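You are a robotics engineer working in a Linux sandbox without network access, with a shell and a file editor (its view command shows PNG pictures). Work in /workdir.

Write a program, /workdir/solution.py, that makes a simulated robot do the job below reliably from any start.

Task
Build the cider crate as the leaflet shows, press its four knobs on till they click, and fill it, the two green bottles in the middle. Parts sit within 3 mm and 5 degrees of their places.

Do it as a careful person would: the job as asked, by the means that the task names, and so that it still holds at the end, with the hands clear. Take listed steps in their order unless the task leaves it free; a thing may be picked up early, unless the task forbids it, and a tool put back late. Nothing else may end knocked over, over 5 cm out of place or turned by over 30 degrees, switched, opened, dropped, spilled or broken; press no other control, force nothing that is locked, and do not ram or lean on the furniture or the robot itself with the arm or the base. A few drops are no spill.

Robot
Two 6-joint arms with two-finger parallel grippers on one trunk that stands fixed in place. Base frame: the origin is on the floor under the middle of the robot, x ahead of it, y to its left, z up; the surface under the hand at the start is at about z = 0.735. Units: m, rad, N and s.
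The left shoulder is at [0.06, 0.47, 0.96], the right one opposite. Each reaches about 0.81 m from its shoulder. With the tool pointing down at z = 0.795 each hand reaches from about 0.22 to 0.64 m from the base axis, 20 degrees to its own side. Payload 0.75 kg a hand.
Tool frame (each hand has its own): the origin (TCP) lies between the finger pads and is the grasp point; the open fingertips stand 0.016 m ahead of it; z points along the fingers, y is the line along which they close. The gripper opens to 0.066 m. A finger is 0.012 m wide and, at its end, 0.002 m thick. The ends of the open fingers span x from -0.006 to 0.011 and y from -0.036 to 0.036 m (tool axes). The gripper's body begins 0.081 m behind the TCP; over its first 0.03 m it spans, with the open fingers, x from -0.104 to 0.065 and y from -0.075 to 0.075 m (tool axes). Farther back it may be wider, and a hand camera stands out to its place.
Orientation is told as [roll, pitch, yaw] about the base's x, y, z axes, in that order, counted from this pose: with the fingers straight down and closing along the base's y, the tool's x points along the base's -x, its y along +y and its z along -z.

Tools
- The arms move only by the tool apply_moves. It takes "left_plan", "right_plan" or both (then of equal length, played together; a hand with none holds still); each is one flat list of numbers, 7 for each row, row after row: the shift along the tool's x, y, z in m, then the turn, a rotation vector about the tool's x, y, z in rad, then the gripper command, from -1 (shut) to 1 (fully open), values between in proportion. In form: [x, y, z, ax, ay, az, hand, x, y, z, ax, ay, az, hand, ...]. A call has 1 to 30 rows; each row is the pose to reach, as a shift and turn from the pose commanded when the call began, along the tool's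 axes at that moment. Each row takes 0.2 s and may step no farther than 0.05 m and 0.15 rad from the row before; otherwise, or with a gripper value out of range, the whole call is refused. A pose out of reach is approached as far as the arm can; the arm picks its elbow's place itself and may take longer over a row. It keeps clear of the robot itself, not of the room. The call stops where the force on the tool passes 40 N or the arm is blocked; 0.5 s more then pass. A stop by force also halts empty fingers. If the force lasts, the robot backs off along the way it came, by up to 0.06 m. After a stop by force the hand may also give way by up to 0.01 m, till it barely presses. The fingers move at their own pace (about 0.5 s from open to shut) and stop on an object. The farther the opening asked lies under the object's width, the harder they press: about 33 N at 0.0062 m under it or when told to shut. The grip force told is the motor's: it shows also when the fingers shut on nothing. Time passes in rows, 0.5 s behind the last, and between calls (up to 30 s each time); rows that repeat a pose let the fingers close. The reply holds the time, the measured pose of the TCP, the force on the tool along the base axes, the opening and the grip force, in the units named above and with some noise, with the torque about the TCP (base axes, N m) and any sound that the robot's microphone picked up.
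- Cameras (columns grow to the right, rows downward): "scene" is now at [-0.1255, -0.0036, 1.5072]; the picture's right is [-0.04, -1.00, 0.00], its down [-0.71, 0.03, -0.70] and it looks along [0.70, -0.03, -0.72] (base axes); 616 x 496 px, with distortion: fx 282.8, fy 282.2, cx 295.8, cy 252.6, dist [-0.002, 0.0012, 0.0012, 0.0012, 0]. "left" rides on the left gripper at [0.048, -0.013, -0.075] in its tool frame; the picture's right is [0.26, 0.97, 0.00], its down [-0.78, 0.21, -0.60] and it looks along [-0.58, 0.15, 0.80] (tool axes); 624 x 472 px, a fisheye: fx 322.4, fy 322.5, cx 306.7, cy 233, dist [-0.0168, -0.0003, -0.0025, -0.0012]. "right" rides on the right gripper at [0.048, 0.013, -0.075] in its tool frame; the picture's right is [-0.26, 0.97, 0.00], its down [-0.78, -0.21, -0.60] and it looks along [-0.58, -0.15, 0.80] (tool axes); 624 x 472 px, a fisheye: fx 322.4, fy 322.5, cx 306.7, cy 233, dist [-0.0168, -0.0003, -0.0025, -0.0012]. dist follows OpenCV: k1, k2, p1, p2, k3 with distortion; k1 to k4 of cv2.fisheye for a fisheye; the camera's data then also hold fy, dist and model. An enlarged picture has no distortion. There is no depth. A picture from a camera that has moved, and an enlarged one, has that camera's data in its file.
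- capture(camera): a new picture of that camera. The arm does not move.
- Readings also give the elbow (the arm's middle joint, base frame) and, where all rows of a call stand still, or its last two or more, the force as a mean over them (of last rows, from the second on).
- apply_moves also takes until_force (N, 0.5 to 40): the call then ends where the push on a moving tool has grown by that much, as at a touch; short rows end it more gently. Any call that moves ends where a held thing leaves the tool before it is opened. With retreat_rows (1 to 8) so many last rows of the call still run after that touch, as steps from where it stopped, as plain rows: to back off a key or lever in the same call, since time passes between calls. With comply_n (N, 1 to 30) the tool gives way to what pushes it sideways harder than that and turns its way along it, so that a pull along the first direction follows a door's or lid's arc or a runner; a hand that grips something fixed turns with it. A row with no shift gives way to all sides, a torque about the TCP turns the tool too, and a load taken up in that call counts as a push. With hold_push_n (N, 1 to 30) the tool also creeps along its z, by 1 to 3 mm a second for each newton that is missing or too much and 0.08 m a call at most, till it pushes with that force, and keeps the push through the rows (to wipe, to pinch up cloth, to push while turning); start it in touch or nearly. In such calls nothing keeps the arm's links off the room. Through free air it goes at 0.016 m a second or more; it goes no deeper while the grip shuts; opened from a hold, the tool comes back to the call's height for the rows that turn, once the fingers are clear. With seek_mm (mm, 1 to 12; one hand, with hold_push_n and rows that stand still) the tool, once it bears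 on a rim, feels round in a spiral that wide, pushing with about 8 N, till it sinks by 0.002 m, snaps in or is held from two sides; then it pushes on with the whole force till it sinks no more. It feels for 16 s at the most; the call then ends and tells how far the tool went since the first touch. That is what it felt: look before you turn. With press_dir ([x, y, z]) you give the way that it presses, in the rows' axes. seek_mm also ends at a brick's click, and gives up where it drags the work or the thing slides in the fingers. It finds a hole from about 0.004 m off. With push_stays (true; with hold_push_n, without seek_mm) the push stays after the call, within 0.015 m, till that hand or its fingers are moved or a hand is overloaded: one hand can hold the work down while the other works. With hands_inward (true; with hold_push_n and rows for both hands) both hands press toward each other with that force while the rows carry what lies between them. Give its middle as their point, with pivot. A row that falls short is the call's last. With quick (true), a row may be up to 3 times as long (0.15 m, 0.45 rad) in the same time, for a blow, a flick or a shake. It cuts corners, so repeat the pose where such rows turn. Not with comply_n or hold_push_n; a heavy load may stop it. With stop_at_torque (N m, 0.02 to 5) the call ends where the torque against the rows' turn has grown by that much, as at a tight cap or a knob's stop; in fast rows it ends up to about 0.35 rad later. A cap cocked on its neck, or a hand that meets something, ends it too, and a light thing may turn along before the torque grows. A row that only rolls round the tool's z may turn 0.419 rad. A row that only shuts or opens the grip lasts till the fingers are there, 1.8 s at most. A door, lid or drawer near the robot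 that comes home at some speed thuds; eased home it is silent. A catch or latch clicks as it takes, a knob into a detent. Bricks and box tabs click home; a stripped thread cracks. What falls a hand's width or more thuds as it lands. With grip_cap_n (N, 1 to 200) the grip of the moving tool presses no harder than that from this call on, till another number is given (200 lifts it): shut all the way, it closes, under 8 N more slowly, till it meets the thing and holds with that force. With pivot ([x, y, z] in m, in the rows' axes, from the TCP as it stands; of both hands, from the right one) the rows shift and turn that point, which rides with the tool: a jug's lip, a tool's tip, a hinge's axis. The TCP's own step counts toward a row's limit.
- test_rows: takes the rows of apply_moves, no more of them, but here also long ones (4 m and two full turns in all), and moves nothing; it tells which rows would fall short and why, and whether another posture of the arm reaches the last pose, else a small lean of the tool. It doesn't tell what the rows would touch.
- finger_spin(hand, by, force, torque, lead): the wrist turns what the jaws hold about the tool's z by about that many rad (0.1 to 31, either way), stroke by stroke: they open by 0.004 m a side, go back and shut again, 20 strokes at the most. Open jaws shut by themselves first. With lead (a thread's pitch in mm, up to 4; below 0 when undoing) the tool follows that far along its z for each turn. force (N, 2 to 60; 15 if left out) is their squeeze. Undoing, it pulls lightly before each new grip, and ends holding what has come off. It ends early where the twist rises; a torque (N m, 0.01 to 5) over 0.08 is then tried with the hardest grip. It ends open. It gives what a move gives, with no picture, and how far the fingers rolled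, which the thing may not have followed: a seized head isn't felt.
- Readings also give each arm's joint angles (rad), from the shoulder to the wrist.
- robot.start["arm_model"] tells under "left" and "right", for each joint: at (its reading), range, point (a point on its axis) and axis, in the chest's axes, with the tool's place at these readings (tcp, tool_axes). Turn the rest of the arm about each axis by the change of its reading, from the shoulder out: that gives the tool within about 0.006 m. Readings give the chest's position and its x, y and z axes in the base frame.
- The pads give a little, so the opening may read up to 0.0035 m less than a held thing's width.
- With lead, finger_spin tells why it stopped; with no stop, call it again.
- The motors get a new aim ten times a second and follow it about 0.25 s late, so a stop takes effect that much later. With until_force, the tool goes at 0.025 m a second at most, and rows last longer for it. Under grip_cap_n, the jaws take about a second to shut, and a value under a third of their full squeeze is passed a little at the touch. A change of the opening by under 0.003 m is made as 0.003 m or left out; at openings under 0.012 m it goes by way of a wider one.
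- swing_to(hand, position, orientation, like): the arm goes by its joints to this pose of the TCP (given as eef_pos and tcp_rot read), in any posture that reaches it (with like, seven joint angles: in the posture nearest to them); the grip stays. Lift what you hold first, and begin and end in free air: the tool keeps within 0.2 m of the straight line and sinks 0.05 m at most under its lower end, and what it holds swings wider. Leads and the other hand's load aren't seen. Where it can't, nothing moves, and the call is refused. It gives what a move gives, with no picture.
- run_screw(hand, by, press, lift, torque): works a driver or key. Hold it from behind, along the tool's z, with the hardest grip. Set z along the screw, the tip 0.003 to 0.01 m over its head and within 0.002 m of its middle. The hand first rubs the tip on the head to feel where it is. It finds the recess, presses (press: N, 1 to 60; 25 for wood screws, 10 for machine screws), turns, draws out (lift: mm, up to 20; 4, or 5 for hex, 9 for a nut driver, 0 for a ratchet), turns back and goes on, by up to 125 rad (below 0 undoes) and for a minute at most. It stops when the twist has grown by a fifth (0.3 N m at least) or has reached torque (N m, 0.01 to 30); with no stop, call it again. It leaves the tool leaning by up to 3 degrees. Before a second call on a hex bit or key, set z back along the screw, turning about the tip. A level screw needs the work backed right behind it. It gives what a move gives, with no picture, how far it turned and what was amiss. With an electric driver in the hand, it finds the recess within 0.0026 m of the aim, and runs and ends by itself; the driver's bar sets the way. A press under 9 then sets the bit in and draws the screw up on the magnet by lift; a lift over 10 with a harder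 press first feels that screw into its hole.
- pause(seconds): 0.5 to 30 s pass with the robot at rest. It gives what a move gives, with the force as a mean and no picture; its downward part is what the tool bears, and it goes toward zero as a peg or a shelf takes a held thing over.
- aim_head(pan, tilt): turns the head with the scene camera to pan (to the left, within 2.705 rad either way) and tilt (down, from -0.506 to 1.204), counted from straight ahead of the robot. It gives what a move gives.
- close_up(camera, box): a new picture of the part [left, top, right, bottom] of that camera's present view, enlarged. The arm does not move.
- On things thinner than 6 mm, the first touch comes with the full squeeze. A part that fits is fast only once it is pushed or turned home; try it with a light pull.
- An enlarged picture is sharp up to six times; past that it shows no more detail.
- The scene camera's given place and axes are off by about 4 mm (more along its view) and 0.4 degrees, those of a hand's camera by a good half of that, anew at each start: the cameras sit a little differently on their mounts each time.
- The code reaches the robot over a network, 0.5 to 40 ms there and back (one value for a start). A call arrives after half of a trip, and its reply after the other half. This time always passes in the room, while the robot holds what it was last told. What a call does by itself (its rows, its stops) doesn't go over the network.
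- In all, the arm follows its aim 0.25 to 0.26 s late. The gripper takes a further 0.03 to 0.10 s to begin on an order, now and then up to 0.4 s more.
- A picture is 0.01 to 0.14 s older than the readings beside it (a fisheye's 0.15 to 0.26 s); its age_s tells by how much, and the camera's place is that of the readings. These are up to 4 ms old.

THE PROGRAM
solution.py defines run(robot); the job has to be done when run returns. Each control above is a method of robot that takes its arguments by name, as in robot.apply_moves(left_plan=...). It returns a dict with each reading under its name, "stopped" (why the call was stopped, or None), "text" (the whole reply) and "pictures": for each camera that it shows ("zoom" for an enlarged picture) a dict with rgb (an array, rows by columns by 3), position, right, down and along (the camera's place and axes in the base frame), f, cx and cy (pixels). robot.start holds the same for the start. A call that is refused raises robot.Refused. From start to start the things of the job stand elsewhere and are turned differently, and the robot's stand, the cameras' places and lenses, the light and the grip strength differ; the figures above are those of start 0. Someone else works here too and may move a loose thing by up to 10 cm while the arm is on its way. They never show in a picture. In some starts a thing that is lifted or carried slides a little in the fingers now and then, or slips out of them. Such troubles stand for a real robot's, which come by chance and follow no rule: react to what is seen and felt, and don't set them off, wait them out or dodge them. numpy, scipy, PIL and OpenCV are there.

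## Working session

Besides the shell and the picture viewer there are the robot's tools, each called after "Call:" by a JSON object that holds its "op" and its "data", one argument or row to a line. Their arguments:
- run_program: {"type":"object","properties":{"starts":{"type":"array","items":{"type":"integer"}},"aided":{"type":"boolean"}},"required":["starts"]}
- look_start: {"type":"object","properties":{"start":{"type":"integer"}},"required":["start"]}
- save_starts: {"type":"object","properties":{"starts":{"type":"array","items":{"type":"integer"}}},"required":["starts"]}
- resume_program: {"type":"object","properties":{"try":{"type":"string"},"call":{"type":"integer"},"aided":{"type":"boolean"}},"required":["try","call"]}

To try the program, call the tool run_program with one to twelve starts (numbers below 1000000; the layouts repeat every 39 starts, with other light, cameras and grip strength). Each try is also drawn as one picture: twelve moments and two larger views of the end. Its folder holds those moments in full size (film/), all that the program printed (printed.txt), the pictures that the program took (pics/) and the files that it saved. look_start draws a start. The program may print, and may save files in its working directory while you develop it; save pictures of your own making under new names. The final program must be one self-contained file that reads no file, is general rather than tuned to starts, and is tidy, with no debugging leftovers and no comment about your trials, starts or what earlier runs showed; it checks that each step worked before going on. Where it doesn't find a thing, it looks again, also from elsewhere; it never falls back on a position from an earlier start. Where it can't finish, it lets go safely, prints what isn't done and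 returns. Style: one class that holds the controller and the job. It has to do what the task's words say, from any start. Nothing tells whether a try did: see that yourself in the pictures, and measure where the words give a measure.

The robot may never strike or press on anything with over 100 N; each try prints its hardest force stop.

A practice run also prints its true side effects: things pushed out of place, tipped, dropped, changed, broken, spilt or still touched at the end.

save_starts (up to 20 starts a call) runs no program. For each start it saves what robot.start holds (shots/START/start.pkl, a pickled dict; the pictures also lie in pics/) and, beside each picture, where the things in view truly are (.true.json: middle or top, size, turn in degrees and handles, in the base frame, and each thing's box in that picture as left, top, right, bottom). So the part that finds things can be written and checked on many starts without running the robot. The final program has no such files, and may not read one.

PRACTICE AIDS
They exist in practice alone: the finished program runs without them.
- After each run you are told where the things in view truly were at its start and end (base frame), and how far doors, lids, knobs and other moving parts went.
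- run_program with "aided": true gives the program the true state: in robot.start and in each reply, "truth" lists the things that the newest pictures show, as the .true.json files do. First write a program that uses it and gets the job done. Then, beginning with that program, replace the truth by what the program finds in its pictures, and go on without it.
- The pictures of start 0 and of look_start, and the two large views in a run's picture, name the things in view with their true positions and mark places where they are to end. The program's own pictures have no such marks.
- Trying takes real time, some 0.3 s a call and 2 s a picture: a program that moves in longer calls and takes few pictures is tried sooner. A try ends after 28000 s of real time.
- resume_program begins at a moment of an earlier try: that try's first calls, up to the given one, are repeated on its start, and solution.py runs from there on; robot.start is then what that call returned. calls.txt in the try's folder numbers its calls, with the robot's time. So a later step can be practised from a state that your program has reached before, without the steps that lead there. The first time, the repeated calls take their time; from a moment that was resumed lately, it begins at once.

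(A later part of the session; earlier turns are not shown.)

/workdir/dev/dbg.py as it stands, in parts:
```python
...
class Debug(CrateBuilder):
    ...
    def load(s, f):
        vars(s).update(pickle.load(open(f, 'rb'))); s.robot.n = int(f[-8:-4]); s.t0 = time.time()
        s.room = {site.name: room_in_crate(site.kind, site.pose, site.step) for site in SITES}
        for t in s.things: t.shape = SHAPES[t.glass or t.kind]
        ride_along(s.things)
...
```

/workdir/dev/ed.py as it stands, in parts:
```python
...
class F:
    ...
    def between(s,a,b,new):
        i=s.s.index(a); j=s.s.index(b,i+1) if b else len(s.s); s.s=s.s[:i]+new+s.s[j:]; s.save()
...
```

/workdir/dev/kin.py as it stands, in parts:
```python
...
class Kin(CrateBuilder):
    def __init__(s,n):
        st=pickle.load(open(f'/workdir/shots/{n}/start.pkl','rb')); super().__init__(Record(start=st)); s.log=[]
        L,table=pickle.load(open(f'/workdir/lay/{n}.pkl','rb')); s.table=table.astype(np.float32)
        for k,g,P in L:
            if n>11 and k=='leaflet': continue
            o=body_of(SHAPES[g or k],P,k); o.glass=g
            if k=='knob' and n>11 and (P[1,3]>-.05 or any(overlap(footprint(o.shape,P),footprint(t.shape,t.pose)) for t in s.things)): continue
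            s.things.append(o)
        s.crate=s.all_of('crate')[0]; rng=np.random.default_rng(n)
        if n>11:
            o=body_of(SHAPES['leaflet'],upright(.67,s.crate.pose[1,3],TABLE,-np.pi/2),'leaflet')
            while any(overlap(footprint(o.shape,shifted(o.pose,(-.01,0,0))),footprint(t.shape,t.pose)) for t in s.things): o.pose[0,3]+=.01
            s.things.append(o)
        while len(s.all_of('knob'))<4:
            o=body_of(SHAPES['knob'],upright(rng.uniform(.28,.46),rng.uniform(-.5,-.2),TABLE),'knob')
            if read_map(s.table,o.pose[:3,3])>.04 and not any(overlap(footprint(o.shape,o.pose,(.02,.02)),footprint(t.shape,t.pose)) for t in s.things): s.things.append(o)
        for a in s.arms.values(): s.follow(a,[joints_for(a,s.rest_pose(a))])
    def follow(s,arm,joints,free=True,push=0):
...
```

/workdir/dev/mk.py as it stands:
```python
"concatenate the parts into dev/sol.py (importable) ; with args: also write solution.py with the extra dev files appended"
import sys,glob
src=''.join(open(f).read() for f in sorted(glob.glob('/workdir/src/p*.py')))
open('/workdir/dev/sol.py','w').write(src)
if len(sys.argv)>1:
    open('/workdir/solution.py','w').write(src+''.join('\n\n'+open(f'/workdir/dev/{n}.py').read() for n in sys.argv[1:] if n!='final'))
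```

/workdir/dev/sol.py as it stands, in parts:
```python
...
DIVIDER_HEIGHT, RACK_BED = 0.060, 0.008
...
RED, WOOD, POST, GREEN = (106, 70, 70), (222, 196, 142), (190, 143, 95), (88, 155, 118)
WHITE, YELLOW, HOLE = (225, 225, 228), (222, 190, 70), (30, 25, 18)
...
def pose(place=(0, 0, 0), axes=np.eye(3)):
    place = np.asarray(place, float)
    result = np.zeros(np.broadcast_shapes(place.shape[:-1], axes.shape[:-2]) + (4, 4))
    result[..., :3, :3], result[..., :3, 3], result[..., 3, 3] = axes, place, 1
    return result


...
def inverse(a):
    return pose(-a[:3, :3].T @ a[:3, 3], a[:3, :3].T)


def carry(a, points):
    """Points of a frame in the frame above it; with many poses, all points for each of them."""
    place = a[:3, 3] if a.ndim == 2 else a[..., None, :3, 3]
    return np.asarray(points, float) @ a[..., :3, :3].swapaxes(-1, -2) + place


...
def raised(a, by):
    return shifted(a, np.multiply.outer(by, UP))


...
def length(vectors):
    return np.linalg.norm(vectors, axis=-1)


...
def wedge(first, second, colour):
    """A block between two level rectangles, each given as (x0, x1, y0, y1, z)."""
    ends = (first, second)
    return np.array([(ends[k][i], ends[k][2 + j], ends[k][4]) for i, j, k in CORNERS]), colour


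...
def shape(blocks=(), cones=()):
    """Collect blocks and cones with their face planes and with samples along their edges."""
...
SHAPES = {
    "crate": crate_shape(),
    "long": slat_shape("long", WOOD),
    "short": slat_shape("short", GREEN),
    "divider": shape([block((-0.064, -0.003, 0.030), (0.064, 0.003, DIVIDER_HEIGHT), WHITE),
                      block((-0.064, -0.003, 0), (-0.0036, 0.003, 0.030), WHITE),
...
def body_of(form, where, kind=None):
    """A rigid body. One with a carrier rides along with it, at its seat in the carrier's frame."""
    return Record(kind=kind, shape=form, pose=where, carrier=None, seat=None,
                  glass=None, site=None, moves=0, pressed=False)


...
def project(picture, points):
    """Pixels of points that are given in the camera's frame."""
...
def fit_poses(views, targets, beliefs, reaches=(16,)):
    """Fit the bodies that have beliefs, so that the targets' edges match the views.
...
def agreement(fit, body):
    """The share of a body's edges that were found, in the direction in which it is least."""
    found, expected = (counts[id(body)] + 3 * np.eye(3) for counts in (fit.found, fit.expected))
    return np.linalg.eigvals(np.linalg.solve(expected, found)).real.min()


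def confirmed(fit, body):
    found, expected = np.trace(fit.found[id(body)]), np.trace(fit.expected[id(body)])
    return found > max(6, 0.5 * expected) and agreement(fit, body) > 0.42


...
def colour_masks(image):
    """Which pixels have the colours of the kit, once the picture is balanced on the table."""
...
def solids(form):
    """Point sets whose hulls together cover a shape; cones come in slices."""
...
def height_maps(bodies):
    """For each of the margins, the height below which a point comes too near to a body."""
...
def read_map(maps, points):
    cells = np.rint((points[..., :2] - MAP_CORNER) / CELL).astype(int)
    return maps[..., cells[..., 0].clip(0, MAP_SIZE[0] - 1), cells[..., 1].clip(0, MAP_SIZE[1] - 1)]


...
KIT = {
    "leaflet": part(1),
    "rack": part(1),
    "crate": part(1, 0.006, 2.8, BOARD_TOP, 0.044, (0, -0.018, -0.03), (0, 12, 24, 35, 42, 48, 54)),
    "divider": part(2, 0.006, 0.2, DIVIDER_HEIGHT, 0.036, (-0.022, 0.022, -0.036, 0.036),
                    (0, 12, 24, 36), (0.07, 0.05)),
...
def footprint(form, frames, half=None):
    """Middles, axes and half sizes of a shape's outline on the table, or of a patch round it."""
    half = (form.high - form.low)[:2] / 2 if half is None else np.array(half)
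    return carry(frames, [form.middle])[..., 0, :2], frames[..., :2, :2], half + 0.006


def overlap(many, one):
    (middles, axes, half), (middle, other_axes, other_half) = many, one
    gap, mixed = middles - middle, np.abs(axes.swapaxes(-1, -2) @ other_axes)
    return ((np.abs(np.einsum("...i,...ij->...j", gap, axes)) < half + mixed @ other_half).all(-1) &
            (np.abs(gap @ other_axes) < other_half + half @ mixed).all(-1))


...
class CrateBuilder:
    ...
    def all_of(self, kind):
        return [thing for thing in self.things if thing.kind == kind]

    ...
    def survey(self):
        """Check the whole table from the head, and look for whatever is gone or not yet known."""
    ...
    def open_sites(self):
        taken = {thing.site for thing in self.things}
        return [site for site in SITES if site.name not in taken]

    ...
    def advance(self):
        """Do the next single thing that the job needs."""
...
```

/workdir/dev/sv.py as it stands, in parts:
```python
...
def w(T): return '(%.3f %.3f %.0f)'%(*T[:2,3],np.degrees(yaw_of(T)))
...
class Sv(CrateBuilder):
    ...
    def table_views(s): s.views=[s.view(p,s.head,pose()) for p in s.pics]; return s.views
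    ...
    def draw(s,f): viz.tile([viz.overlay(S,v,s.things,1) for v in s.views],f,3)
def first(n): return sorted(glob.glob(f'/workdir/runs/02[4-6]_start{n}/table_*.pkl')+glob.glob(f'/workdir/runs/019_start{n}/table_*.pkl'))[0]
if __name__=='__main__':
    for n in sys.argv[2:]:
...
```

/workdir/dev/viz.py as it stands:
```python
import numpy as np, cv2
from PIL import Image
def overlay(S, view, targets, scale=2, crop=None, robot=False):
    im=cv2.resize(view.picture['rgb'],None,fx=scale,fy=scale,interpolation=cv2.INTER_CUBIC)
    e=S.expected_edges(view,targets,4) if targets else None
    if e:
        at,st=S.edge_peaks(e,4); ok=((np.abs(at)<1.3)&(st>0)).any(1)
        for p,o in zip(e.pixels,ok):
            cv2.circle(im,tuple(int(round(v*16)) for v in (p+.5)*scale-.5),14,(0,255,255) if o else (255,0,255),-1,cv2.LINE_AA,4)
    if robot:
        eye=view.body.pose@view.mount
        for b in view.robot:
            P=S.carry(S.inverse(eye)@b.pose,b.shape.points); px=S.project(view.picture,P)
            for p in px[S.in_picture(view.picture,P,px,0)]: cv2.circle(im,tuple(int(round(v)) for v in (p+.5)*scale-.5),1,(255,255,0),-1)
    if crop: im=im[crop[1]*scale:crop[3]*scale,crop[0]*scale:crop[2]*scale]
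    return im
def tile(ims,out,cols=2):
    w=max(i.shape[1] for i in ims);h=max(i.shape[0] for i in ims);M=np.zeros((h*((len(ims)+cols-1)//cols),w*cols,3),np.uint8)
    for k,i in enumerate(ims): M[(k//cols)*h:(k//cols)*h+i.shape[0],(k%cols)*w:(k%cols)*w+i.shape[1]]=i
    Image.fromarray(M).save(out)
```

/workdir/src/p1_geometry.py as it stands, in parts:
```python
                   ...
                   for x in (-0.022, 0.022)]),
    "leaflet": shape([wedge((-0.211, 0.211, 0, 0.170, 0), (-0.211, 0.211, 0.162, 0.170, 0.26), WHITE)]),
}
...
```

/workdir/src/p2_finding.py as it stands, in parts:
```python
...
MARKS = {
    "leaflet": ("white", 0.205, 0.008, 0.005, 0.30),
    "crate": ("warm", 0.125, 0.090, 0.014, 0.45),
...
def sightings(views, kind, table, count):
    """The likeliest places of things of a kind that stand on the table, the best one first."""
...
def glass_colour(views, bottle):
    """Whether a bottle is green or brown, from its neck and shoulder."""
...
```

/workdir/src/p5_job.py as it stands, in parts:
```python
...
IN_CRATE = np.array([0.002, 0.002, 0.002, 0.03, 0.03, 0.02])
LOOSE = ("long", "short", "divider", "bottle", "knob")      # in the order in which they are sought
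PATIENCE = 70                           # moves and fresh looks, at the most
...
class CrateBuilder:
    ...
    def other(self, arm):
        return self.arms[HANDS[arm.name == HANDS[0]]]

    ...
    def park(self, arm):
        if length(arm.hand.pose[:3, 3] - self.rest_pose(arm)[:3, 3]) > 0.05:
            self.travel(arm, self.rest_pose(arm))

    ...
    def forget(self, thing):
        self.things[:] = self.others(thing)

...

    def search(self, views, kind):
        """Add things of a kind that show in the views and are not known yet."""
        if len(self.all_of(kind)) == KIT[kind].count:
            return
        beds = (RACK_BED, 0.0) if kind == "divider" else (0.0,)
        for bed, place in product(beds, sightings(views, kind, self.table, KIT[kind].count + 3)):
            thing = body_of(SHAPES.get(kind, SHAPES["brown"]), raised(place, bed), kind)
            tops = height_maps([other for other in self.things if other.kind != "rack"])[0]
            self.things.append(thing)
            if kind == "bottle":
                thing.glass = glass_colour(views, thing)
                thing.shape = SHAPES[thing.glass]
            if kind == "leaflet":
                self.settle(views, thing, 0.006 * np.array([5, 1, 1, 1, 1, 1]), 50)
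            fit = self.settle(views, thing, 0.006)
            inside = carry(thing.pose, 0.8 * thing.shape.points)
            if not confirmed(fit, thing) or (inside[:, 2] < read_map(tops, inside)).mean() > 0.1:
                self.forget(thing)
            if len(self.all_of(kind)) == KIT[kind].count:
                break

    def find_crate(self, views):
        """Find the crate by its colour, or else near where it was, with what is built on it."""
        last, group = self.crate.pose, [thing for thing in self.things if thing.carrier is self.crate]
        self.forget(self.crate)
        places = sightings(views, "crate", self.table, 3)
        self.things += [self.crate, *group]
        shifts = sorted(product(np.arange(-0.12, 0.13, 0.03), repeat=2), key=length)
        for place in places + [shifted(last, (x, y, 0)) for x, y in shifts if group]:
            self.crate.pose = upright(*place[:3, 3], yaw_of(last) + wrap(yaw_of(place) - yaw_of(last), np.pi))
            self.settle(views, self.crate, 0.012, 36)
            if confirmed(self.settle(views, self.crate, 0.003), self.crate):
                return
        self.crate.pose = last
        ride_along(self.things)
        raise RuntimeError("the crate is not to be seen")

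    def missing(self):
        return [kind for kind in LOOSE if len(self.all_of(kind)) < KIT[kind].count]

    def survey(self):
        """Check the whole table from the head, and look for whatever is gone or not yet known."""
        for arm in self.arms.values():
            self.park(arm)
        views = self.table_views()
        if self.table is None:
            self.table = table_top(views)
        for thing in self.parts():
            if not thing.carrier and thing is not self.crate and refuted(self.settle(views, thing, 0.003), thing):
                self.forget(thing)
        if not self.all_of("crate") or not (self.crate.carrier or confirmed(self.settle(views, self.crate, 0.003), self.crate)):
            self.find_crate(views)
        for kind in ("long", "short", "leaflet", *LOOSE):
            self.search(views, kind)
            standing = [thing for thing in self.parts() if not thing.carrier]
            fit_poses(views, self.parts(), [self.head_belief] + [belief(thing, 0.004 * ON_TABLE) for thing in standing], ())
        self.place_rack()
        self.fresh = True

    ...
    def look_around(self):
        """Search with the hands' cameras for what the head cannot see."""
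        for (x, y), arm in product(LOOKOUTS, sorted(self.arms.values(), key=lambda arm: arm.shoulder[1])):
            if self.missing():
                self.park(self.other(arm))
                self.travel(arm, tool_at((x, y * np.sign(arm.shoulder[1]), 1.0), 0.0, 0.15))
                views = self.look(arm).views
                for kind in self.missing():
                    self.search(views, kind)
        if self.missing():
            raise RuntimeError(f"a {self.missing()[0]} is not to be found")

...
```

```bash
cd /workdir; export OMP_NUM_THREADS=1; cat > /tmp/a.py <<'E'
import sys; sys.path[:0]=['/workdir/dev']
from sv import *
class X(Sv):
    def settle(s,views,thing,spread,reach=16):
        r=super().settle(views,thing,spread,reach)
        if thing.kind=='leaflet':
            s.k=getattr(s,'k',0)+1
            if s.k==2: ims.append(viz.overlay(S,views[1],s.things,1)[:300]); raise RuntimeError
        return r
ims=[]
for n in (12,14,20,24,30,31):
    b=X(first(n),['leaflet'])
    try: b.survey()
    except RuntimeError: pass
viz.tile(ims,'/workdir/v/a.jpg',2)
E
python /tmp/a.py | cut -c1-70
```

```text
   leaflet (0.668 0.088 -92) -> (0.665 0.094 -92) 327/416 0.38 [ 0.2 -
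   leaflet (0.665 0.094 -92) -> (0.665 0.094 -92) 327/416 0.38 [ 0.2 -
   leaflet (0.660 0.188 -96) -> (0.653 0.153 -95) 283/360 0.22 [ 0.1 -
   leaflet (0.653 0.153 -95) -> (0.653 0.153 -95) 283/359 0.22 [ 0.1 -
   leaflet (0.698 -0.046 -92) -> (0.693 -0.054 -90) 306/393 0.35 [ 0.2
   leaflet (0.693 -0.054 -90) -> (0.693 -0.054 -90) 307/392 0.37 [ 0.2
   leaflet (0.710 -0.016 -92) -> (0.706 -0.022 -92) 292/405 0.28 [ 0.4
   leaflet (0.706 -0.022 -92) -> (0.706 -0.022 -92) 292/404 0.29 [ 0.4
   leaflet (0.686 0.212 -84) -> (0.687 0.176 -86) 292/347 0.28 [ 0.6 -
   leaflet (0.687 0.176 -86) -> (0.687 0.176 -86) 292/348 0.28 [ 0.6 -
   leaflet (0.706 -0.062 -88) -> (0.702 -0.069 -87) 323/403 0.41 [-0.1
   leaflet (0.702 -0.069 -87) -> (0.702 -0.069 -87) 324/404 0.41 [-0.1
```

View /workdir/v/a.jpg

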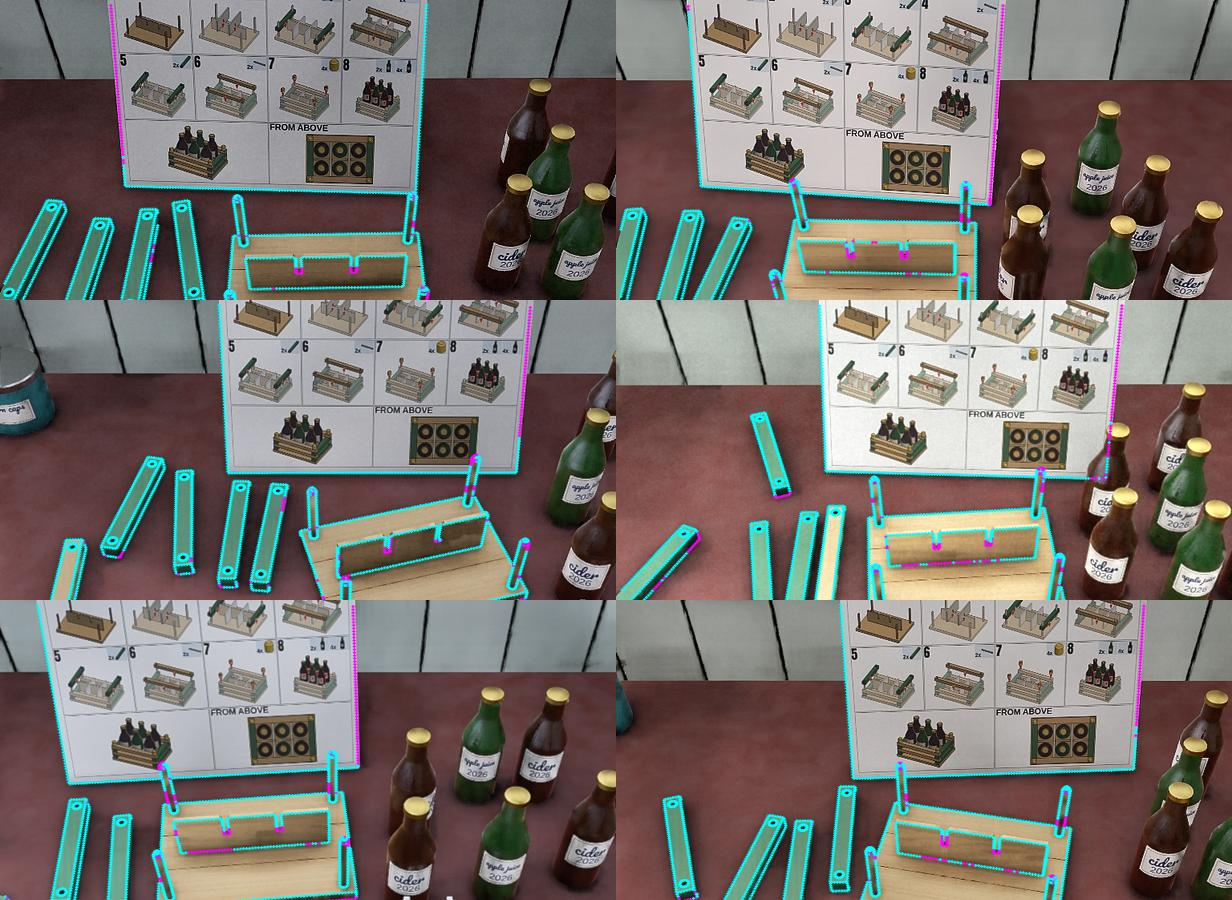

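```bash
cd /workdir; export OMP_NUM_THREADS=1; cat > /tmp/a.py <<'E'
import sys; sys.path[:0]=['/workdir/dev']
from sv import *
class X(Sv):
    def settle(s,views,thing,spread,reach=16):
        r=super().settle(views,thing,spread,reach)
        if thing.kind=='leaflet':
            s.k=getattr(s,'k',0)+1
            if s.k==2: raise RuntimeError
        return r
B=[]
for n in (12,14,20,24,30,31,13,19,26):
    b=X(first(n))
    try: b.survey()
    except RuntimeError: pass
    B.append((b,b.things[-1].pose))
for back in (.12,.135,.15,.162,.18):
  for hw in (.207,.209,.211,.213):
    out=[]
    for b,P in B:
        t=b.things[-1]; t.pose=P; t.shape=shape([wedge((-hw, hw, 0, back+.008, 0), (-hw, hw, back, back+.008, 0.26), WHITE)])
        r=Sv.settle(b,b.views,t,.004); out.append(agreement(r,t))
    print(back,hw,np.round(out,2),'%.2f'%np.mean(out))
E
python /tmp/a.py
```

```text
0.12 0.207 [0.26 0.34 0.16 0.45 0.31 0.17 0.16 0.15 0.15] 0.24
0.12 0.209 [0.58 0.47 0.76 0.79 0.56 0.67 0.64 0.67 0.73] 0.65
0.12 0.211 [0.44 0.48 0.64 0.49 0.49 0.52 0.5  0.53 0.49] 0.51
0.12 0.213 [0.55 0.47 0.24 0.28 0.54 0.61 0.67 0.65 0.66] 0.52
0.135 0.207 [0.15 0.23 0.15 0.25 0.27 0.15 0.27 0.15 0.16] 0.20
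0.135 0.209 [0.39 0.47 0.59 0.75 0.26 0.23 0.38 0.44 0.35] 0.43
0.135 0.211 [0.87 0.85 0.97 0.82 0.87 0.99 0.93 0.95 0.91] 0.91
0.135 0.213 [0.83 0.22 0.22 0.18 0.26 0.81 0.9  0.15 0.87] 0.49
0.15 0.207 [0.9  0.87 0.92 0.72 0.86 0.89 0.87 0.87 0.87] 0.86
0.15 0.209 [0.14 0.24 0.15 0.19 0.27 0.15 0.27 0.15 0.15] 0.19
0.15 0.211 [1.   0.97 0.97 0.82 1.   1.   1.   1.   0.91] 0.96
0.15 0.213 [1.   0.55 0.98 0.25 0.26 1.   1.   0.49 0.91] 0.72
0.162 0.207 [0.91 0.9  0.91 0.75 0.93 0.95 0.89 0.93 0.9 ] 0.90
0.162 0.209 [0.13 0.22 0.15 0.21 0.27 0.15 0.27 0.15 0.14] 0.19
0.162 0.211 [0.38 0.22 0.36 0.28 0.28 0.41 0.77 0.92 0.91] 0.50
0.162 0.213 [0.99 0.95 0.98 0.84 1.   0.99 1.   1.   0.91] 0.96
0.18 0.207 [0.54 0.48 0.54 0.55 0.73 0.55 0.76 0.75 0.63] 0.61
0.18 0.209 [0.53 0.47 0.54 0.65 0.69 0.58 0.69 0.64 0.67] 0.60
0.18 0.211 [0.14 0.26 0.15 0.21 0.25 0.16 0.15 0.14 0.15] 0.18
0.18 0.213 [0.61 0.54 0.72 0.83 0.74 0.71 0.8  0.8  0.86] 0.73
```

```bash
cd /workdir; export OMP_NUM_THREADS=1; python - <<'E'
import sys; sys.path.insert(0,'/workdir/dev'); from ed import *
f=F('src/p1_geometry.py')
f.rep("wedge((-0.211, 0.211, 0, 0.170, 0), (-0.211, 0.211, 0.162, 0.170, 0.26), WHITE)","wedge((-0.212, 0.212, 0, 0.164, 0), (-0.212, 0.212, 0.156, 0.164, 0.26), WHITE)")
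E
python dev/mk.py; (python dev/sv.py divider,leaflet $(seq 12 2 38) > /tmp/a.txt &  python dev/sv.py divider,leaflet $(seq 13 2 37) > /tmp/b.txt; wait); cat /tmp/a.txt /tmp/b.txt | awk '/^ +divider/{split($0,a,"\\) "); split(a[3],z," "); c=c" "z[1]" "z[2]} /leaflet \(/{l=$0; n++} /^[0-9]/{split(l,b,"\\) "); split(b[3],y," "); print $0, "|", n, y[2], "|", c; n=0; c=""}' | sed -E 's/ +/ /g' | sort -n
```

```text
12 23 [] 7s | 2 1.00 | 252/281 0.89 52/127 0.15 218/244 0.89
13 23 [] 7s | 2 1.00 | 237/261 0.89 165/189 0.86
14 23 [] 8s | 2 0.99 | 171/192 0.88 180/190 0.94
15 23 [] 8s | 2 1.00 | 242/281 0.85 78/296 0.10 209/242 0.86
16 23 [] 8s | 2 0.82 | 183/189 0.96 163/192 0.33 69/101 0.62 62/181 0.35 49/100 0.12 58/58 1.00 155/191 0.44
17 23 [] 8s | 2 1.00 | 250/282 0.87 45/130 0.06 204/234 0.87
18 23 [] 8s | 2 1.00 | 38/114 0.27 245/278 0.86 82/251 0.09 54/192 0.03 249/282 0.86
19 23 [] 8s | 2 1.00 | 131/153 0.81 72/186 0.07 102/264 0.23 249/277 0.87
20 23 [] 8s | 2 0.99 | 87/187 0.06 126/145 0.84 16/81 0.25 85/228 0.07 245/277 0.84
21 23 [] 8s | 2 0.83 | 203/236 0.86 163/192 0.84
22 23 [] 8s | 2 0.75 | 189/192 0.98 85/110 0.77
23 23 [] 8s | 2 0.79 | 163/191 0.84 178/192 0.92
24 23 [] 8s | 2 0.84 | 247/282 0.85 172/230 0.73
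25 21 ['rack', 'divider'] 8s | 2 1.00 | 189/201 0.87 82/190 0.44 61/110 0.25 69/138 0.12 36/112 0.36 33/33 1.00 85/190 0.46 57/100 0.28 69/132 0.14 37/111 0.35
26 23 [] 8s | 2 0.91 | 161/192 0.84 172/189 0.89
27 23 [] 8s | 2 1.00 | 236/279 0.82 108/300 0.22 242/286 0.83
28 23 [] 8s | 2 1.00 | 258/281 0.90 206/234 0.88
29 23 [] 8s | 2 1.00 | 254/282 0.89 61/96 0.15 217/242 0.89
30 22 ['rack'] 8s | 2 1.00 | 176/189 0.93 144/191 0.37 53/102 0.08 118/192 0.44
31 23 [] 8s | 2 1.00 | 79/298 0.05 247/277 0.86 71/224 0.05 255/281 0.90
32 21 ['rack', 'divider'] 8s | 2 0.82 | 247/281 0.85 104/252 0.21 147/261 0.28 55/133 0.06 27/121 0.15 35/39 0.70 105/254 0.21 144/263 0.31 54/133 0.06 30/120 0.21
33 23 [] 8s | 2 1.00 | 178/190 0.92 167/192 0.86
34 23 [] 8s | 2 1.00 | 179/192 0.90 159/189 0.83
35 22 ['leaflet'] 9s | 8 0.12 | 182/190 0.95 174/189 0.92
36 23 [] 8s | 2 0.77 | 232/265 0.86 159/190 0.83
37 23 [] 8s | 2 1.00 | 242/280 0.82 88/153 0.26 242/285 0.83
38 23 [] 9s | 2 0.96 | 248/281 0.84 202/233 0.79
```

```bash
cd /workdir; export OMP_NUM_THREADS=1; cat > /tmp/a.py <<'E'
import sys; sys.path[:0]=['/workdir/dev']
from sv import *
ims=[]
for n in (16,25,30,32):
    b=Sv(first(n),['divider'] if n in (25,) else [])
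    b.survey(); print(n,[w(t.pose) for t in b.all_of('divider')])
    c=carry(b.all_of('divider')[0].pose,[(0,0,.03)])
    v=b.views[1] if n!=32 else b.views[2]; x,y=project(v.picture,carry(inverse(b.head.pose),c))[0].astype(int); x=np.clip(x,75,616-75); y=np.clip(y,75,496-75)
    ims.append(viz.overlay(S,v,b.things,2,(x-75,y-75,x+75,y+75)))
b=Sv(first(35),['leaflet']); b.survey(); ims.append(cv2.resize(b.views[1].picture['rgb'],(372,300)))
viz.tile(ims,'/workdir/v/a.jpg',3)
E
python /tmp/a.py | cut -c1-80
```

```text
16 ['(0.344 -0.131 180)', '(0.349 -0.082 180)']
   divider (0.386 -0.182 -180) -> (0.387 -0.185 180) 189/201 0.87 [ 0.4 -1.2 -7.
   divider (0.358 -0.130 -4) -> (0.368 -0.133 -4) 82/190 0.44 [ 0.4 -1.2 -7.   5
   divider (0.676 0.044 -88) -> (0.665 0.042 -87) 61/110 0.25 [ 0.4 -1.2 -7.   5
   divider (0.670 0.124 -84) -> (0.659 0.124 -86) 69/138 0.12 [ 0.4 -1.2 -7.   5
   divider (0.944 -0.590 -28) -> (0.946 -0.584 -29) 36/112 0.36 [ 0.4 -1.2 -7.  
   divider (0.386 -0.182 -180) -> (0.390 -0.185 -179) 33/33 1.00 [ 0.4 -1.2 -7. 
   divider (0.358 -0.130 -4) -> (0.374 -0.134 -3) 85/190 0.46 [ 0.4 -1.2 -7.   5
   divider (0.676 0.044 -88) -> (0.674 0.042 -87) 57/100 0.28 [ 0.4 -1.2 -7.   5
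   divider (0.670 0.124 -84) -> (0.668 0.125 -86) 69/132 0.14 [ 0.4 -1.2 -7.   5
   divider (0.944 -0.590 -28) -> (0.945 -0.584 -29) 37/111 0.35 [ 0.4 -1.2 -7.  
25 ['(0.387 -0.184 180)']
30 ['(0.344 -0.133 -0)', '(0.381 -0.083 179)']
32 ['(0.347 -0.231 -180)']
   leaflet (0.512 -0.084 -4) -> (0.560 -0.083 3) 77/634 0.10 [ 0.1 -1.2  2.9 -2.
   leaflet (0.560 -0.083 3) -> (0.567 -0.076 4) 127/613 0.20 [ 0.1 -1.2  2.9 -2.
   leaflet (0.924 0.256 -168) -> (0.937 0.263 -170) 111/244 0.40 [ 0.1 -1.2  2.9
   leaflet (0.937 0.263 -170) -> (0.937 0.263 -170) 110/240 0.41 [ 0.1 -1.2  2.9
   leaflet (0.510 -0.130 -180) -> (0.492 -0.121 -179) 168/792 0.10 [ 0.1 -1.2  2
   leaflet (0.492 -0.121 -179) -> (0.492 -0.131 -179) 192/770 0.11 [ 0.1 -1.2  2
   leaflet (0.296 -0.132 -180) -> (0.366 -0.126 178) 97/568 0.11 [ 0.1 -1.2  2.9
   leaflet (0.366 -0.126 178) -> (0.373 -0.124 177) 102/576 0.12 [ 0.1 -1.2  2.9
```

View /workdir/v/a.jpg

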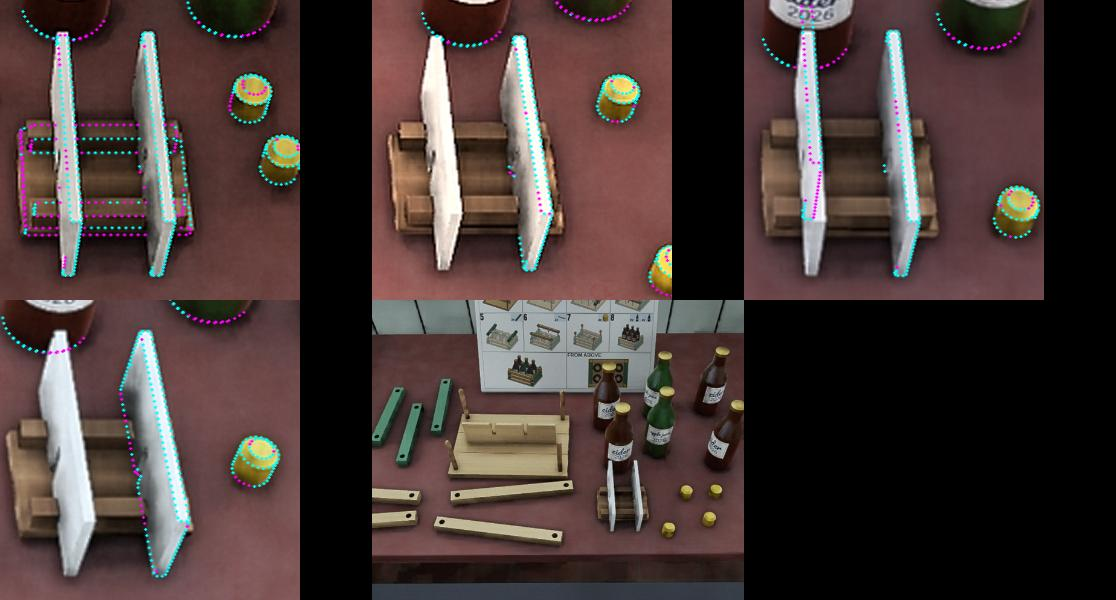

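```bash
cd /workdir; export OMP_NUM_THREADS=1; ls shots/35 shots/35/pics; python -c "
import json,glob
j=json.load(open(glob.glob('shots/35/pics/*scene.true.json')[0])); print(str(j)[:500])"; cat > /tmp/a.py <<'E'
import sys; sys.path[:0]=['/workdir/dev']
from sv import *
for n in (35,12,24,30):
    b=Sv(first(n)); v=b.table_views()[1]; im=v.image
    m=colour_masks(im); t=np.median(im[m['table']],0); x=im[20:100,250:400].reshape(-1,3); x=np.percentile(x,70,axis=0)*RED/t
    print(n,t,x,np.log((x[0]+8)/(x[1]+8)),np.log((x[2]+8)/(x[1]+8)),m['white'][20:100,250:400].mean())
E
python /tmp/a.py
```

```text
shots/35:
pics
start.pkl

shots/35/pics:
000_left.json
000_left.png
000_left.true.json
000_right.json
000_right.png
000_right.true.json
000_scene.json
000_scene.png
000_scene.true.json
{'time_s': 0.0, 'things': [{'name': 'crate floor', 'centre': [0.552, 0.129, 0.785], 'size': [0.25, 0.18, 0.1], 'yaw': -92.0, 'tilt': 0, 'foot_top_z': [0.735, 0.835], 'box': [226, 213, 312, 278]}, {'name': 'short slat', 'centre': [0.676, 0.305, 0.744], 'size': [0.178, 0.022, 0.018], 'yaw': 2.0, 'tilt': 0, 'foot_top_z': [0.735, 0.753], 'box': [217, 226, 228, 243]}, {'name': 'long slat', 'centre': [0.348, 0.424, 0.744], 'size': [0.246, 0.022, 0.018], 'yaw': -85.0, 'tilt': 0, 'foot_top_z': [0.735, 0
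35 [82.00847  54.680813 53.927208] [206.57212466 214.37080301 219.96453768] -0.035700344989193035 0.02484380800650776 0.7983333333333333
12 [71.55575 44.58825 46.07707] [219.22290788 232.52238988 232.35100892] -0.05688167369557054 -0.0007127903720176774 0.6973333333333334
24 [131.8264   85.158    81.01914] [185.47880767 190.13782598 196.79879571] -0.023794893956188192 0.033065133475742046 0.7163333333333334
30 [96.59333  63.32381  65.936104] [211.07843567 215.89805082 215.33837276] -0.021760998544920526 -0.0025028299042254426 0.72725
```

```bash
cd /workdir; export OMP_NUM_THREADS=1; python - <<'E'
import sys; sys.path.insert(0,'/workdir/dev'); from ed import *
f=F('src/p5_job.py')
f.between('    def search(self, views, kind):','    def find_crate','''    def search(self, views, kind):
        """Add things of a kind that show in the views and are not known yet, the clearest first."""
        found, rack = [], self.all_of("rack")
        for place in sightings(views, kind, self.table, KIT[kind].count + 3):
            if kind == "divider" and (not rack or length((place - rack[0].pose)[:3, 3]) < 0.05):
                place = raised(place, RACK_BED)
            thing = body_of(SHAPES.get(kind, SHAPES["brown"]), place, kind)
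            self.things.append(thing)
            if kind == "bottle":
                thing.glass = glass_colour(views, thing)
                thing.shape = SHAPES[thing.glass]
            if kind in ("leaflet", "divider"):
                self.settle(views, thing, np.array([0.03, 0.006, 0.006, 0.006, 0.006, 0.006]), 50)
            fit = self.settle(views, thing, 0.006)
            self.forget(thing)
            if confirmed(fit, thing):
                found.append((agreement(fit, thing) * np.trace(fit.found[id(thing)]) ** 0.3, thing))
        for _, thing in sorted(found, key=lambda pair: -pair[0]):
            tops = height_maps([other for other in self.things if other.kind != "rack"])[0]
            inside = carry(thing.pose, 0.8 * thing.shape.points)
            if kind in self.missing() and (inside[:, 2] < read_map(tops, inside)).mean() < 0.1:
                self.things.append(thing)

''')
f.rep('''        return [kind for kind in LOOSE if len(self.all_of(kind)) < KIT[kind].count]''','''        return [kind for kind in SOUGHT if len(self.all_of(kind)) < KIT[kind].count]''')
f.rep('''LOOSE = ("long", "short", "divider", "bottle", "knob")      # in the order in which they are sought''','''SOUGHT = ("long", "short", "leaflet", "divider", "bottle", "knob")      # in this order''')
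f.rep('''        for kind in ("long", "short", "leaflet", *LOOSE):
            self.search(views, kind)
''','''        for kind in (kind for _ in range(3) for kind in self.missing()):
            self.search(views, kind)
''')
f.rep('''            if self.missing():
                self.park(self.other(arm))''','''            if set(self.missing()) - {"leaflet"}:
                self.park(self.other(arm))''')
f.rep('''        if self.missing():
            raise RuntimeError(f"a {self.missing()[0]} is not to be found")''','''        for kind in set(self.missing()) - {"leaflet"}:
            raise RuntimeError(f"a {kind} is not to be found")''')
f=F('src/p2_finding.py'); f.rep('("white", 0.205, 0.008, 0.005, 0.30)','("white", 0.205, 0.008, 0.005, 0.20)')
f=F('dev/sv.py')
f.between("if __name__=='__main__':",None,'''import json
NAMES={'crate floor':'crate','short slat':'short','long slat':'long','cross divider':'divider','stubby cider bottle':'bottle','stubby apple juice bottle':'bottle'}
def errors(b,n):
    T=json.load(open(f'/workdir/shots/{int(n)%39}/pics/000_scene.true.json'))['things']; out=[]
    for t in T:
        k=NAMES[t['name']]; c=[x for x in b.all_of(k)]
        if not c: continue
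        x=min(c,key=lambda x:length(x.pose[:2,3]-t['centre'][:2])); e=x.pose[:2,3]-t['centre'][:2]
        if k=='bottle' and (x.glass=='green')!=('apple' in t['name']): print('WRONG GLASS')
        out.append((k,e,np.array(t['centre'][:2])))
    E=np.array([e for _,e,_ in out]); A=np.array([[1,*c] for _,_,c in out]); wt=np.array([k in('long','short','crate') for k,_,_ in out])*.9+.1
    R=E-A@np.linalg.lstsq(A*wt[:,None],E*wt[:,None],rcond=None)[0]
    return ' '.join('%s %.1f'%(k[:2],1e3*max([length(r) for (kk,_,_),r in zip(out,R) if kk==k],default=0)) for k in ('long','short','divider','bottle'))
if __name__=='__main__':
    for n in sys.argv[2:]:
        b=Sv(first(n),sys.argv[1].split(',')); t=time.time()
        try: b.survey(); r=''
        except RuntimeError as e: r=str(e)
        fit=fit_poses(b.views,b.things,[b.head_belief],())
        print(n,r,len(b.things),b.missing(),'%.0fs'%(time.time()-t),errors(b,n),'| agr',' '.join('%s %.2f'%(k[:2],min([agreement(fit,x) for x in b.all_of(k)],default=0)) for k in SOUGHT),flush=True); b.draw(f'/workdir/v/sv_{n}.jpg')
        if int(n)>11: pickle.dump(([(t.kind,t.glass,t.pose) for t in b.things], b.table.astype(np.float16)), open(f'/workdir/lay/{n}.pkl','wb'))
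''')
f=F('dev/kin.py')
f.rep("            if n>11 and k=='leaflet': continue\n","")
f.rep("            if k=='knob' and n>11 and (P[1,3]>-.05 or any(overlap(footprint(o.shape,P),footprint(t.shape,t.pose)) for t in s.things)): continue\n","")
f.between("        if n>11:\n","        for a in s.arms.values(): s.follow","")
E
python dev/mk.py; (python dev/sv.py - 2 $(seq 12 2 38) > /tmp/a.txt 2>&1 &  python dev/sv.py - 1 5 $(seq 13 2 37) > /tmp/b.txt 2>&1; wait); cat /tmp/a.txt /tmp/b.txt | sort -n
```

```text
1  23 [] 8s lo 0.5 sh 0.4 di 0.5 bo 1.5 | agr lo 0.92 sh 0.96 le 1.00 di 0.86 bo 0.66 kn 0.86
2  23 [] 8s lo 0.7 sh 0.4 di 0.2 bo 1.9 | agr lo 0.85 sh 0.98 le 0.93 di 0.87 bo 0.73 kn 0.82
5  23 [] 8s lo 0.6 sh 0.4 di 0.2 bo 1.8 | agr lo 0.93 sh 0.97 le 0.98 di 0.89 bo 0.66 kn 0.83
12  23 [] 9s lo 0.5 sh 0.4 di 0.5 bo 1.1 | agr lo 0.93 sh 0.93 le 1.00 di 0.91 bo 0.70 kn 0.81
13  23 [] 8s lo 0.2 sh 0.4 di 0.6 bo 1.5 | agr lo 0.84 sh 0.91 le 1.00 di 0.86 bo 0.59 kn 0.81
14  23 [] 8s lo 0.5 sh 0.4 di 0.3 bo 1.5 | agr lo 0.92 sh 0.94 le 0.99 di 0.88 bo 0.67 kn 0.84
15  23 [] 8s lo 0.4 sh 0.2 di 0.3 bo 1.3 | agr lo 0.90 sh 0.91 le 1.00 di 0.87 bo 0.70 kn 0.85
16  23 [] 8s lo 0.4 sh 0.3 di 0.4 bo 1.5 | agr lo 0.90 sh 0.93 le 1.00 di 0.91 bo 0.66 kn 0.81
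17  23 [] 8s lo 0.3 sh 0.5 di 0.2 bo 1.3 | agr lo 0.87 sh 0.97 le 1.00 di 0.89 bo 0.67 kn 0.84
18  23 [] 9s lo 0.6 sh 0.6 di 0.5 bo 7.7 | agr lo 0.91 sh 0.93 le 1.00 di 0.88 bo 0.45 kn 0.76
19  23 [] 8s lo 0.5 sh 0.7 di 0.4 bo 1.1 | agr lo 0.89 sh 0.93 le 1.00 di 0.86 bo 0.70 kn 0.84
20  23 [] 9s lo 0.6 sh 0.7 di 0.3 bo 1.4 | agr lo 0.82 sh 0.96 le 0.99 di 0.87 bo 0.60 kn 0.85
21  23 [] 9s lo 0.5 sh 0.6 di 0.4 bo 1.8 | agr lo 0.80 sh 0.94 le 1.00 di 0.83 bo 0.66 kn 0.85
22  23 [] 8s lo 0.4 sh 0.5 di 0.2 bo 0.8 | agr lo 0.80 sh 0.95 le 1.00 di 0.77 bo 0.59 kn 0.85
23  23 [] 9s lo 0.4 sh 0.4 di 0.2 bo 1.0 | agr lo 0.90 sh 0.93 le 1.00 di 0.85 bo 0.58 kn 0.81
24  23 [] 8s lo 0.3 sh 0.3 di 0.2 bo 1.5 | agr lo 0.84 sh 0.92 le 1.00 di 0.76 bo 0.72 kn 0.86
25  23 [] 8s lo 0.5 sh 0.3 di 0.4 bo 1.5 | agr lo 0.91 sh 0.88 le 1.00 di 0.83 bo 0.65 kn 0.87
26  23 [] 8s lo 0.6 sh 0.4 di 0.3 bo 1.5 | agr lo 0.84 sh 0.94 le 1.00 di 0.83 bo 0.70 kn 0.83
27  23 [] 9s lo 0.5 sh 0.4 di 0.4 bo 2.0 | agr lo 0.91 sh 0.96 le 1.00 di 0.87 bo 0.65 kn 0.82
28  23 [] 9s lo 0.5 sh 0.5 di 0.4 bo 1.7 | agr lo 0.92 sh 0.96 le 1.00 di 0.88 bo 0.67 kn 0.85
29  23 [] 9s lo 0.4 sh 0.6 di 0.5 bo 1.2 | agr lo 0.95 sh 0.95 le 1.00 di 0.89 bo 0.67 kn 0.83
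30  23 [] 9s lo 0.5 sh 0.3 di 0.4 bo 1.4 | agr lo 0.89 sh 0.90 le 1.00 di 0.87 bo 0.60 kn 0.81
31  23 [] 9s lo 0.5 sh 0.5 di 0.4 bo 1.4 | agr lo 0.79 sh 0.96 le 1.00 di 0.90 bo 0.71 kn 0.77
32  23 [] 9s lo 0.4 sh 0.3 di 0.6 bo 1.0 | agr lo 0.86 sh 0.96 le 1.00 di 0.85 bo 0.59 kn 0.86
33  23 [] 10s lo 0.5 sh 0.6 di 0.5 bo 1.2 | agr lo 0.87 sh 0.92 le 1.00 di 0.86 bo 0.67 kn 0.88
34  23 [] 9s lo 0.5 sh 0.6 di 0.3 bo 0.7 | agr lo 0.94 sh 0.90 le 1.00 di 0.83 bo 0.64 kn 0.84
35  23 [] 10s lo 0.6 sh 0.5 di 0.3 bo 1.1 | agr lo 0.94 sh 0.95 le 0.99 di 0.90 bo 0.63 kn 0.89
36  23 [] 9s lo 0.5 sh 0.4 di 0.2 bo 1.3 | agr lo 0.83 sh 0.96 le 1.00 di 0.83 bo 0.58 kn 0.83
37  23 [] 8s lo 0.3 sh 0.4 di 0.2 bo 7.9 | agr lo 0.85 sh 0.96 le 1.00 di 0.86 bo 0.70 kn 0.82
38  23 [] 9s lo 0.4 sh 0.5 di 0.6 bo 0.8 | agr lo 0.88 sh 0.94 le 1.00 di 0.79 bo 0.60 kn 0.82
```

```bash
cd /workdir; export OMP_NUM_THREADS=1; python - <<'E'
import sys; sys.path.insert(0,'/workdir/dev'); from ed import *
f=F('src/p5_job.py')
f.rep('''                self.things.append(thing)

    def find_crate''','''                self.things.append(thing)
        for thing in self.all_of(kind):
            if not thing.carrier:
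                self.settle(views, thing, 0.004)

    def find_crate''')
E
python dev/mk.py; python dev/sv.py - 18 37; (python dev/kin.py $(seq 12 2 38) > /tmp/kin/a.txt 2>&1 &) ; (python dev/kin.py $(seq 13 2 37) > /tmp/kin/b.txt 2>&1 &); sleep 550
```

```text
18  23 [] 9s lo 0.6 sh 0.6 di 0.5 bo 7.7 | agr lo 0.91 sh 0.93 le 1.00 di 0.88 bo 0.44 kn 0.76
37  23 [] 8s lo 0.3 sh 0.4 di 0.2 bo 7.9 | agr lo 0.85 sh 0.96 le 1.00 di 0.86 bo 0.70 kn 0.82
```

```bash
cd /workdir; sleep 100; cat /tmp/kin/*.txt | awk '{print $1,$2,$3,$5, ($0 ~ /FAIL/ ? "FAIL":"")}' | sort -n | tr '\n' ';'; echo; grep -h FAIL /tmp/kin/*.txt | sed -E 's/\{[^}]*\}//g; s/ +/ /g'
```

```text
12 17s 27 3.6 ;13 20s 28 5.0 ;14 17s 27 5.3 ;15 17s 27 7.6 ;16 12s 13 3.7 FAIL;17 18s 28 3.4 ;18 19s 28 9.8 ;19 15s 28 4.6 ;20 18s 28 5.1 ;21 41s 33 7.1 ;22 25s 30 7.6 ;23 13s 23 3.3 FAIL;24 18s 27 5.1 ;25 21s 27 7.3 ;26 26s 45 33.3 ;27 17s 27 5.1 ;28 17s 27 5.6 ;29 16s 27 3.8 ;30 11s 13 4.3 FAIL;31 17s 27 3.5 ;32 17s 27 5.4 ;33 10s 21 3.9 FAIL;34 23s 30 9.2 ;35 21s 29 5.8 ;36 20s 27 3.7 ;37 20s 27 9.2 ;38 18s 27 3.8 ;
16 12s 13 worst 3.7 LONG<0:3.5(0.402 0.088 -86)(0.390 0.625 30) LONG>20:3.7(0.277 0.093 -84)(0.440 -0.450 120) CRATE<35:2.2(0.545 0.096 -84)(0.366 0.074 -0) di>12:0.6 di>24:0.8 sh<0:0.8 sh<20:1.0 lo<0:0.1 lo>10:0.4 sh<0:0.6 sh<10:0.5 lo<0:0.0 lo<10:0.3 FAIL there is no way to bring a knob to its place knob
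30 11s 13 worst 4.3 LONG<0:3.4(0.313 0.247 -89)(0.365 0.600 30) LONG>40:4.3(0.362 0.105 -86)(0.565 -0.400 -90) CRATE<35:1.6(0.536 0.106 -85)(0.366 0.074 -0) di>12:0.6 di>24:0.9 sh<0:0.8 sh<20:1.0 lo<0:0.1 lo>10:0.5 sh<0:0.5 sh<10:0.5 lo<0:0.0 lo<10:0.7 FAIL there is no way to bring a knob to its place knob
23 13s 23 worst 3.3 LONG<0:3.0(0.367 0.118 -86)(0.390 0.550 90) LONG<0:3.3(0.298 0.118 -95)(0.565 0.650 -60) CRATE<24:1.0(0.508 0.110 -86)(0.384 0.128 -15) di>36:1.2 di>24:1.3 sh<0:0.8 sh<20:1.0 lo<0:0.1 lo<0:0.1 sh<0:0.5 sh<10:0.6 lo<0:0.3 lo<0:0.4 KNOB>0:2.8(0.312 -0.211 -0)(0.265 0.000 15) kn<0:0.5 KNOB>12:3.0(0.355 -0.187 0)(0.265 0.000 30) kn<0:0.4 kn>34:1.0 kn>24:0.7 FAIL there is no way to bring a bottle to its place bottle
33 10s 21 worst 3.9 LONG<0:3.1(0.356 0.110 -86)(0.390 0.625 30) LONG>20:3.9(0.283 0.090 -82)(0.565 -0.400 -120) CRATE<35:1.5(0.549 0.145 89)(0.366 0.110 180) di>24:0.7 di>36:1.2 sh<0:0.8 sh<0:1.1 lo<0:0.1 lo<0:0.1 sh<0:0.5 sh<20:2.6 lo>30:0.5 lo<10:0.7 kn<42:3.5 kn>42:1.7 kn>34:1.1 kn>0:0.4 FAIL there is no way to bring a bottle to its place bottle
```

```bash
cd /workdir; export OMP_NUM_THREADS=1; cat > dev/top.py <<'E'
import sys; sys.path[:0]=['/workdir/dev']
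from kin import *
import viz
COL=dict(crate=(230,200,140),long=(255,220,120),short=(60,200,120),divider=(255,255,255),knob=(255,255,0),bottle=(200,90,40),rack=(120,80,50),leaflet=(180,180,220))
def top(b,title='',k=420):
    W,H=int(1.45*k),int(.72*k); im=np.zeros((H,W,3),np.uint8); px=lambda P:np.stack([(0.725-P[...,1])*k,(0.87-P[...,0])*k],-1)
    yy,xx=np.indices((H,W)); P=np.stack([.87-yy/k,.725-xx/k],-1); im[read_map(b.table,P)>0]=(90,50,50)
    for a in b.arms.values():
        for r in (.59,.72): cv2.circle(im,tuple(px(a.shoulder).astype(int).tolist()),int(r*k),(70,110,200),1)
    for t in sorted(b.things,key=lambda t:t.pose[2,3]):
        for s in solids(t.shape):
            h=cv2.convexHull(np.rint(px(carry(t.pose,s))*16).astype(np.int32)); c=(40,220,40) if t.glass=='green' else COL[t.kind]
            cv2.fillConvexPoly(im,h,c,shift=4); 
            if t.kind=='crate': cv2.polylines(im,[h],True,(0,0,0),1,shift=4)
    cv2.putText(im,title,(5,20),0,.7,(255,255,255),2); return im
if __name__=='__main__':
    ims=[]
    for n in map(int,sys.argv[1:]):
        b=Kin(n); ims.append(top(b,str(n))); k=0
        try:
            while b.open_sites() and k<32: b.advance(); k+=1
        except RuntimeError as e: pass
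        ims.append(top(b))
    viz.tile(ims,'/workdir/v/a.jpg',2)
E
python dev/top.py 16 23 26 33; grep -h '^26' /tmp/kin/*.txt | sed -E 's/\{[^}]*\}//g; s/ +/ /g' | cut -c1-700
```

```text
26 26s 45 worst 33.3 LONG<0:3.0(0.288 0.139 -95)(0.440 0.575 90) LONG<0:3.1(0.373 0.113 -95)(0.340 0.600 90) CRATE<35:1.3(0.531 0.115 -85)(0.366 0.110 -0) di>24:0.7 di>36:1.2 sh<10:0.9 sh<0:1.1 lo<0:0.1 lo<0:0.1 sh<0:0.6 sh<0:0.5 lo<0:0.0 lo<10:0.5 kn<42:1.8 kn>42:1.7 kn>34:1.1 kn>0:0.4 bo<52:6.7~slide BOTTLE>20:7.0(0.440 -0.191 0)(0.440 -0.050 30) bo<45:3.1 BOTTLE>10:6.8(0.546 -0.280 0)(0.540 -0.200 30) BOTTLE>0:6.8(0.460 -0.300 0)(0.540 -0.300 -0) BOTTLE>38:9.0(0.548 -0.072 0)(0.465 -0.075 30) bo<45:5.2~slide BOTTLE>0:9.4(0.540 -0.300 -0)(0.565 -0.400 -0) BOTTLE>10:9.5(0.540 -0.200 30)(0.565 -0.300 -0) BOTTLE>0:12.4(0.565 -0.400 -0)(0.565 -0.500 -0) BOTTLE>10:12.4(0.565 -0.300 -0)(0.540 -0
```

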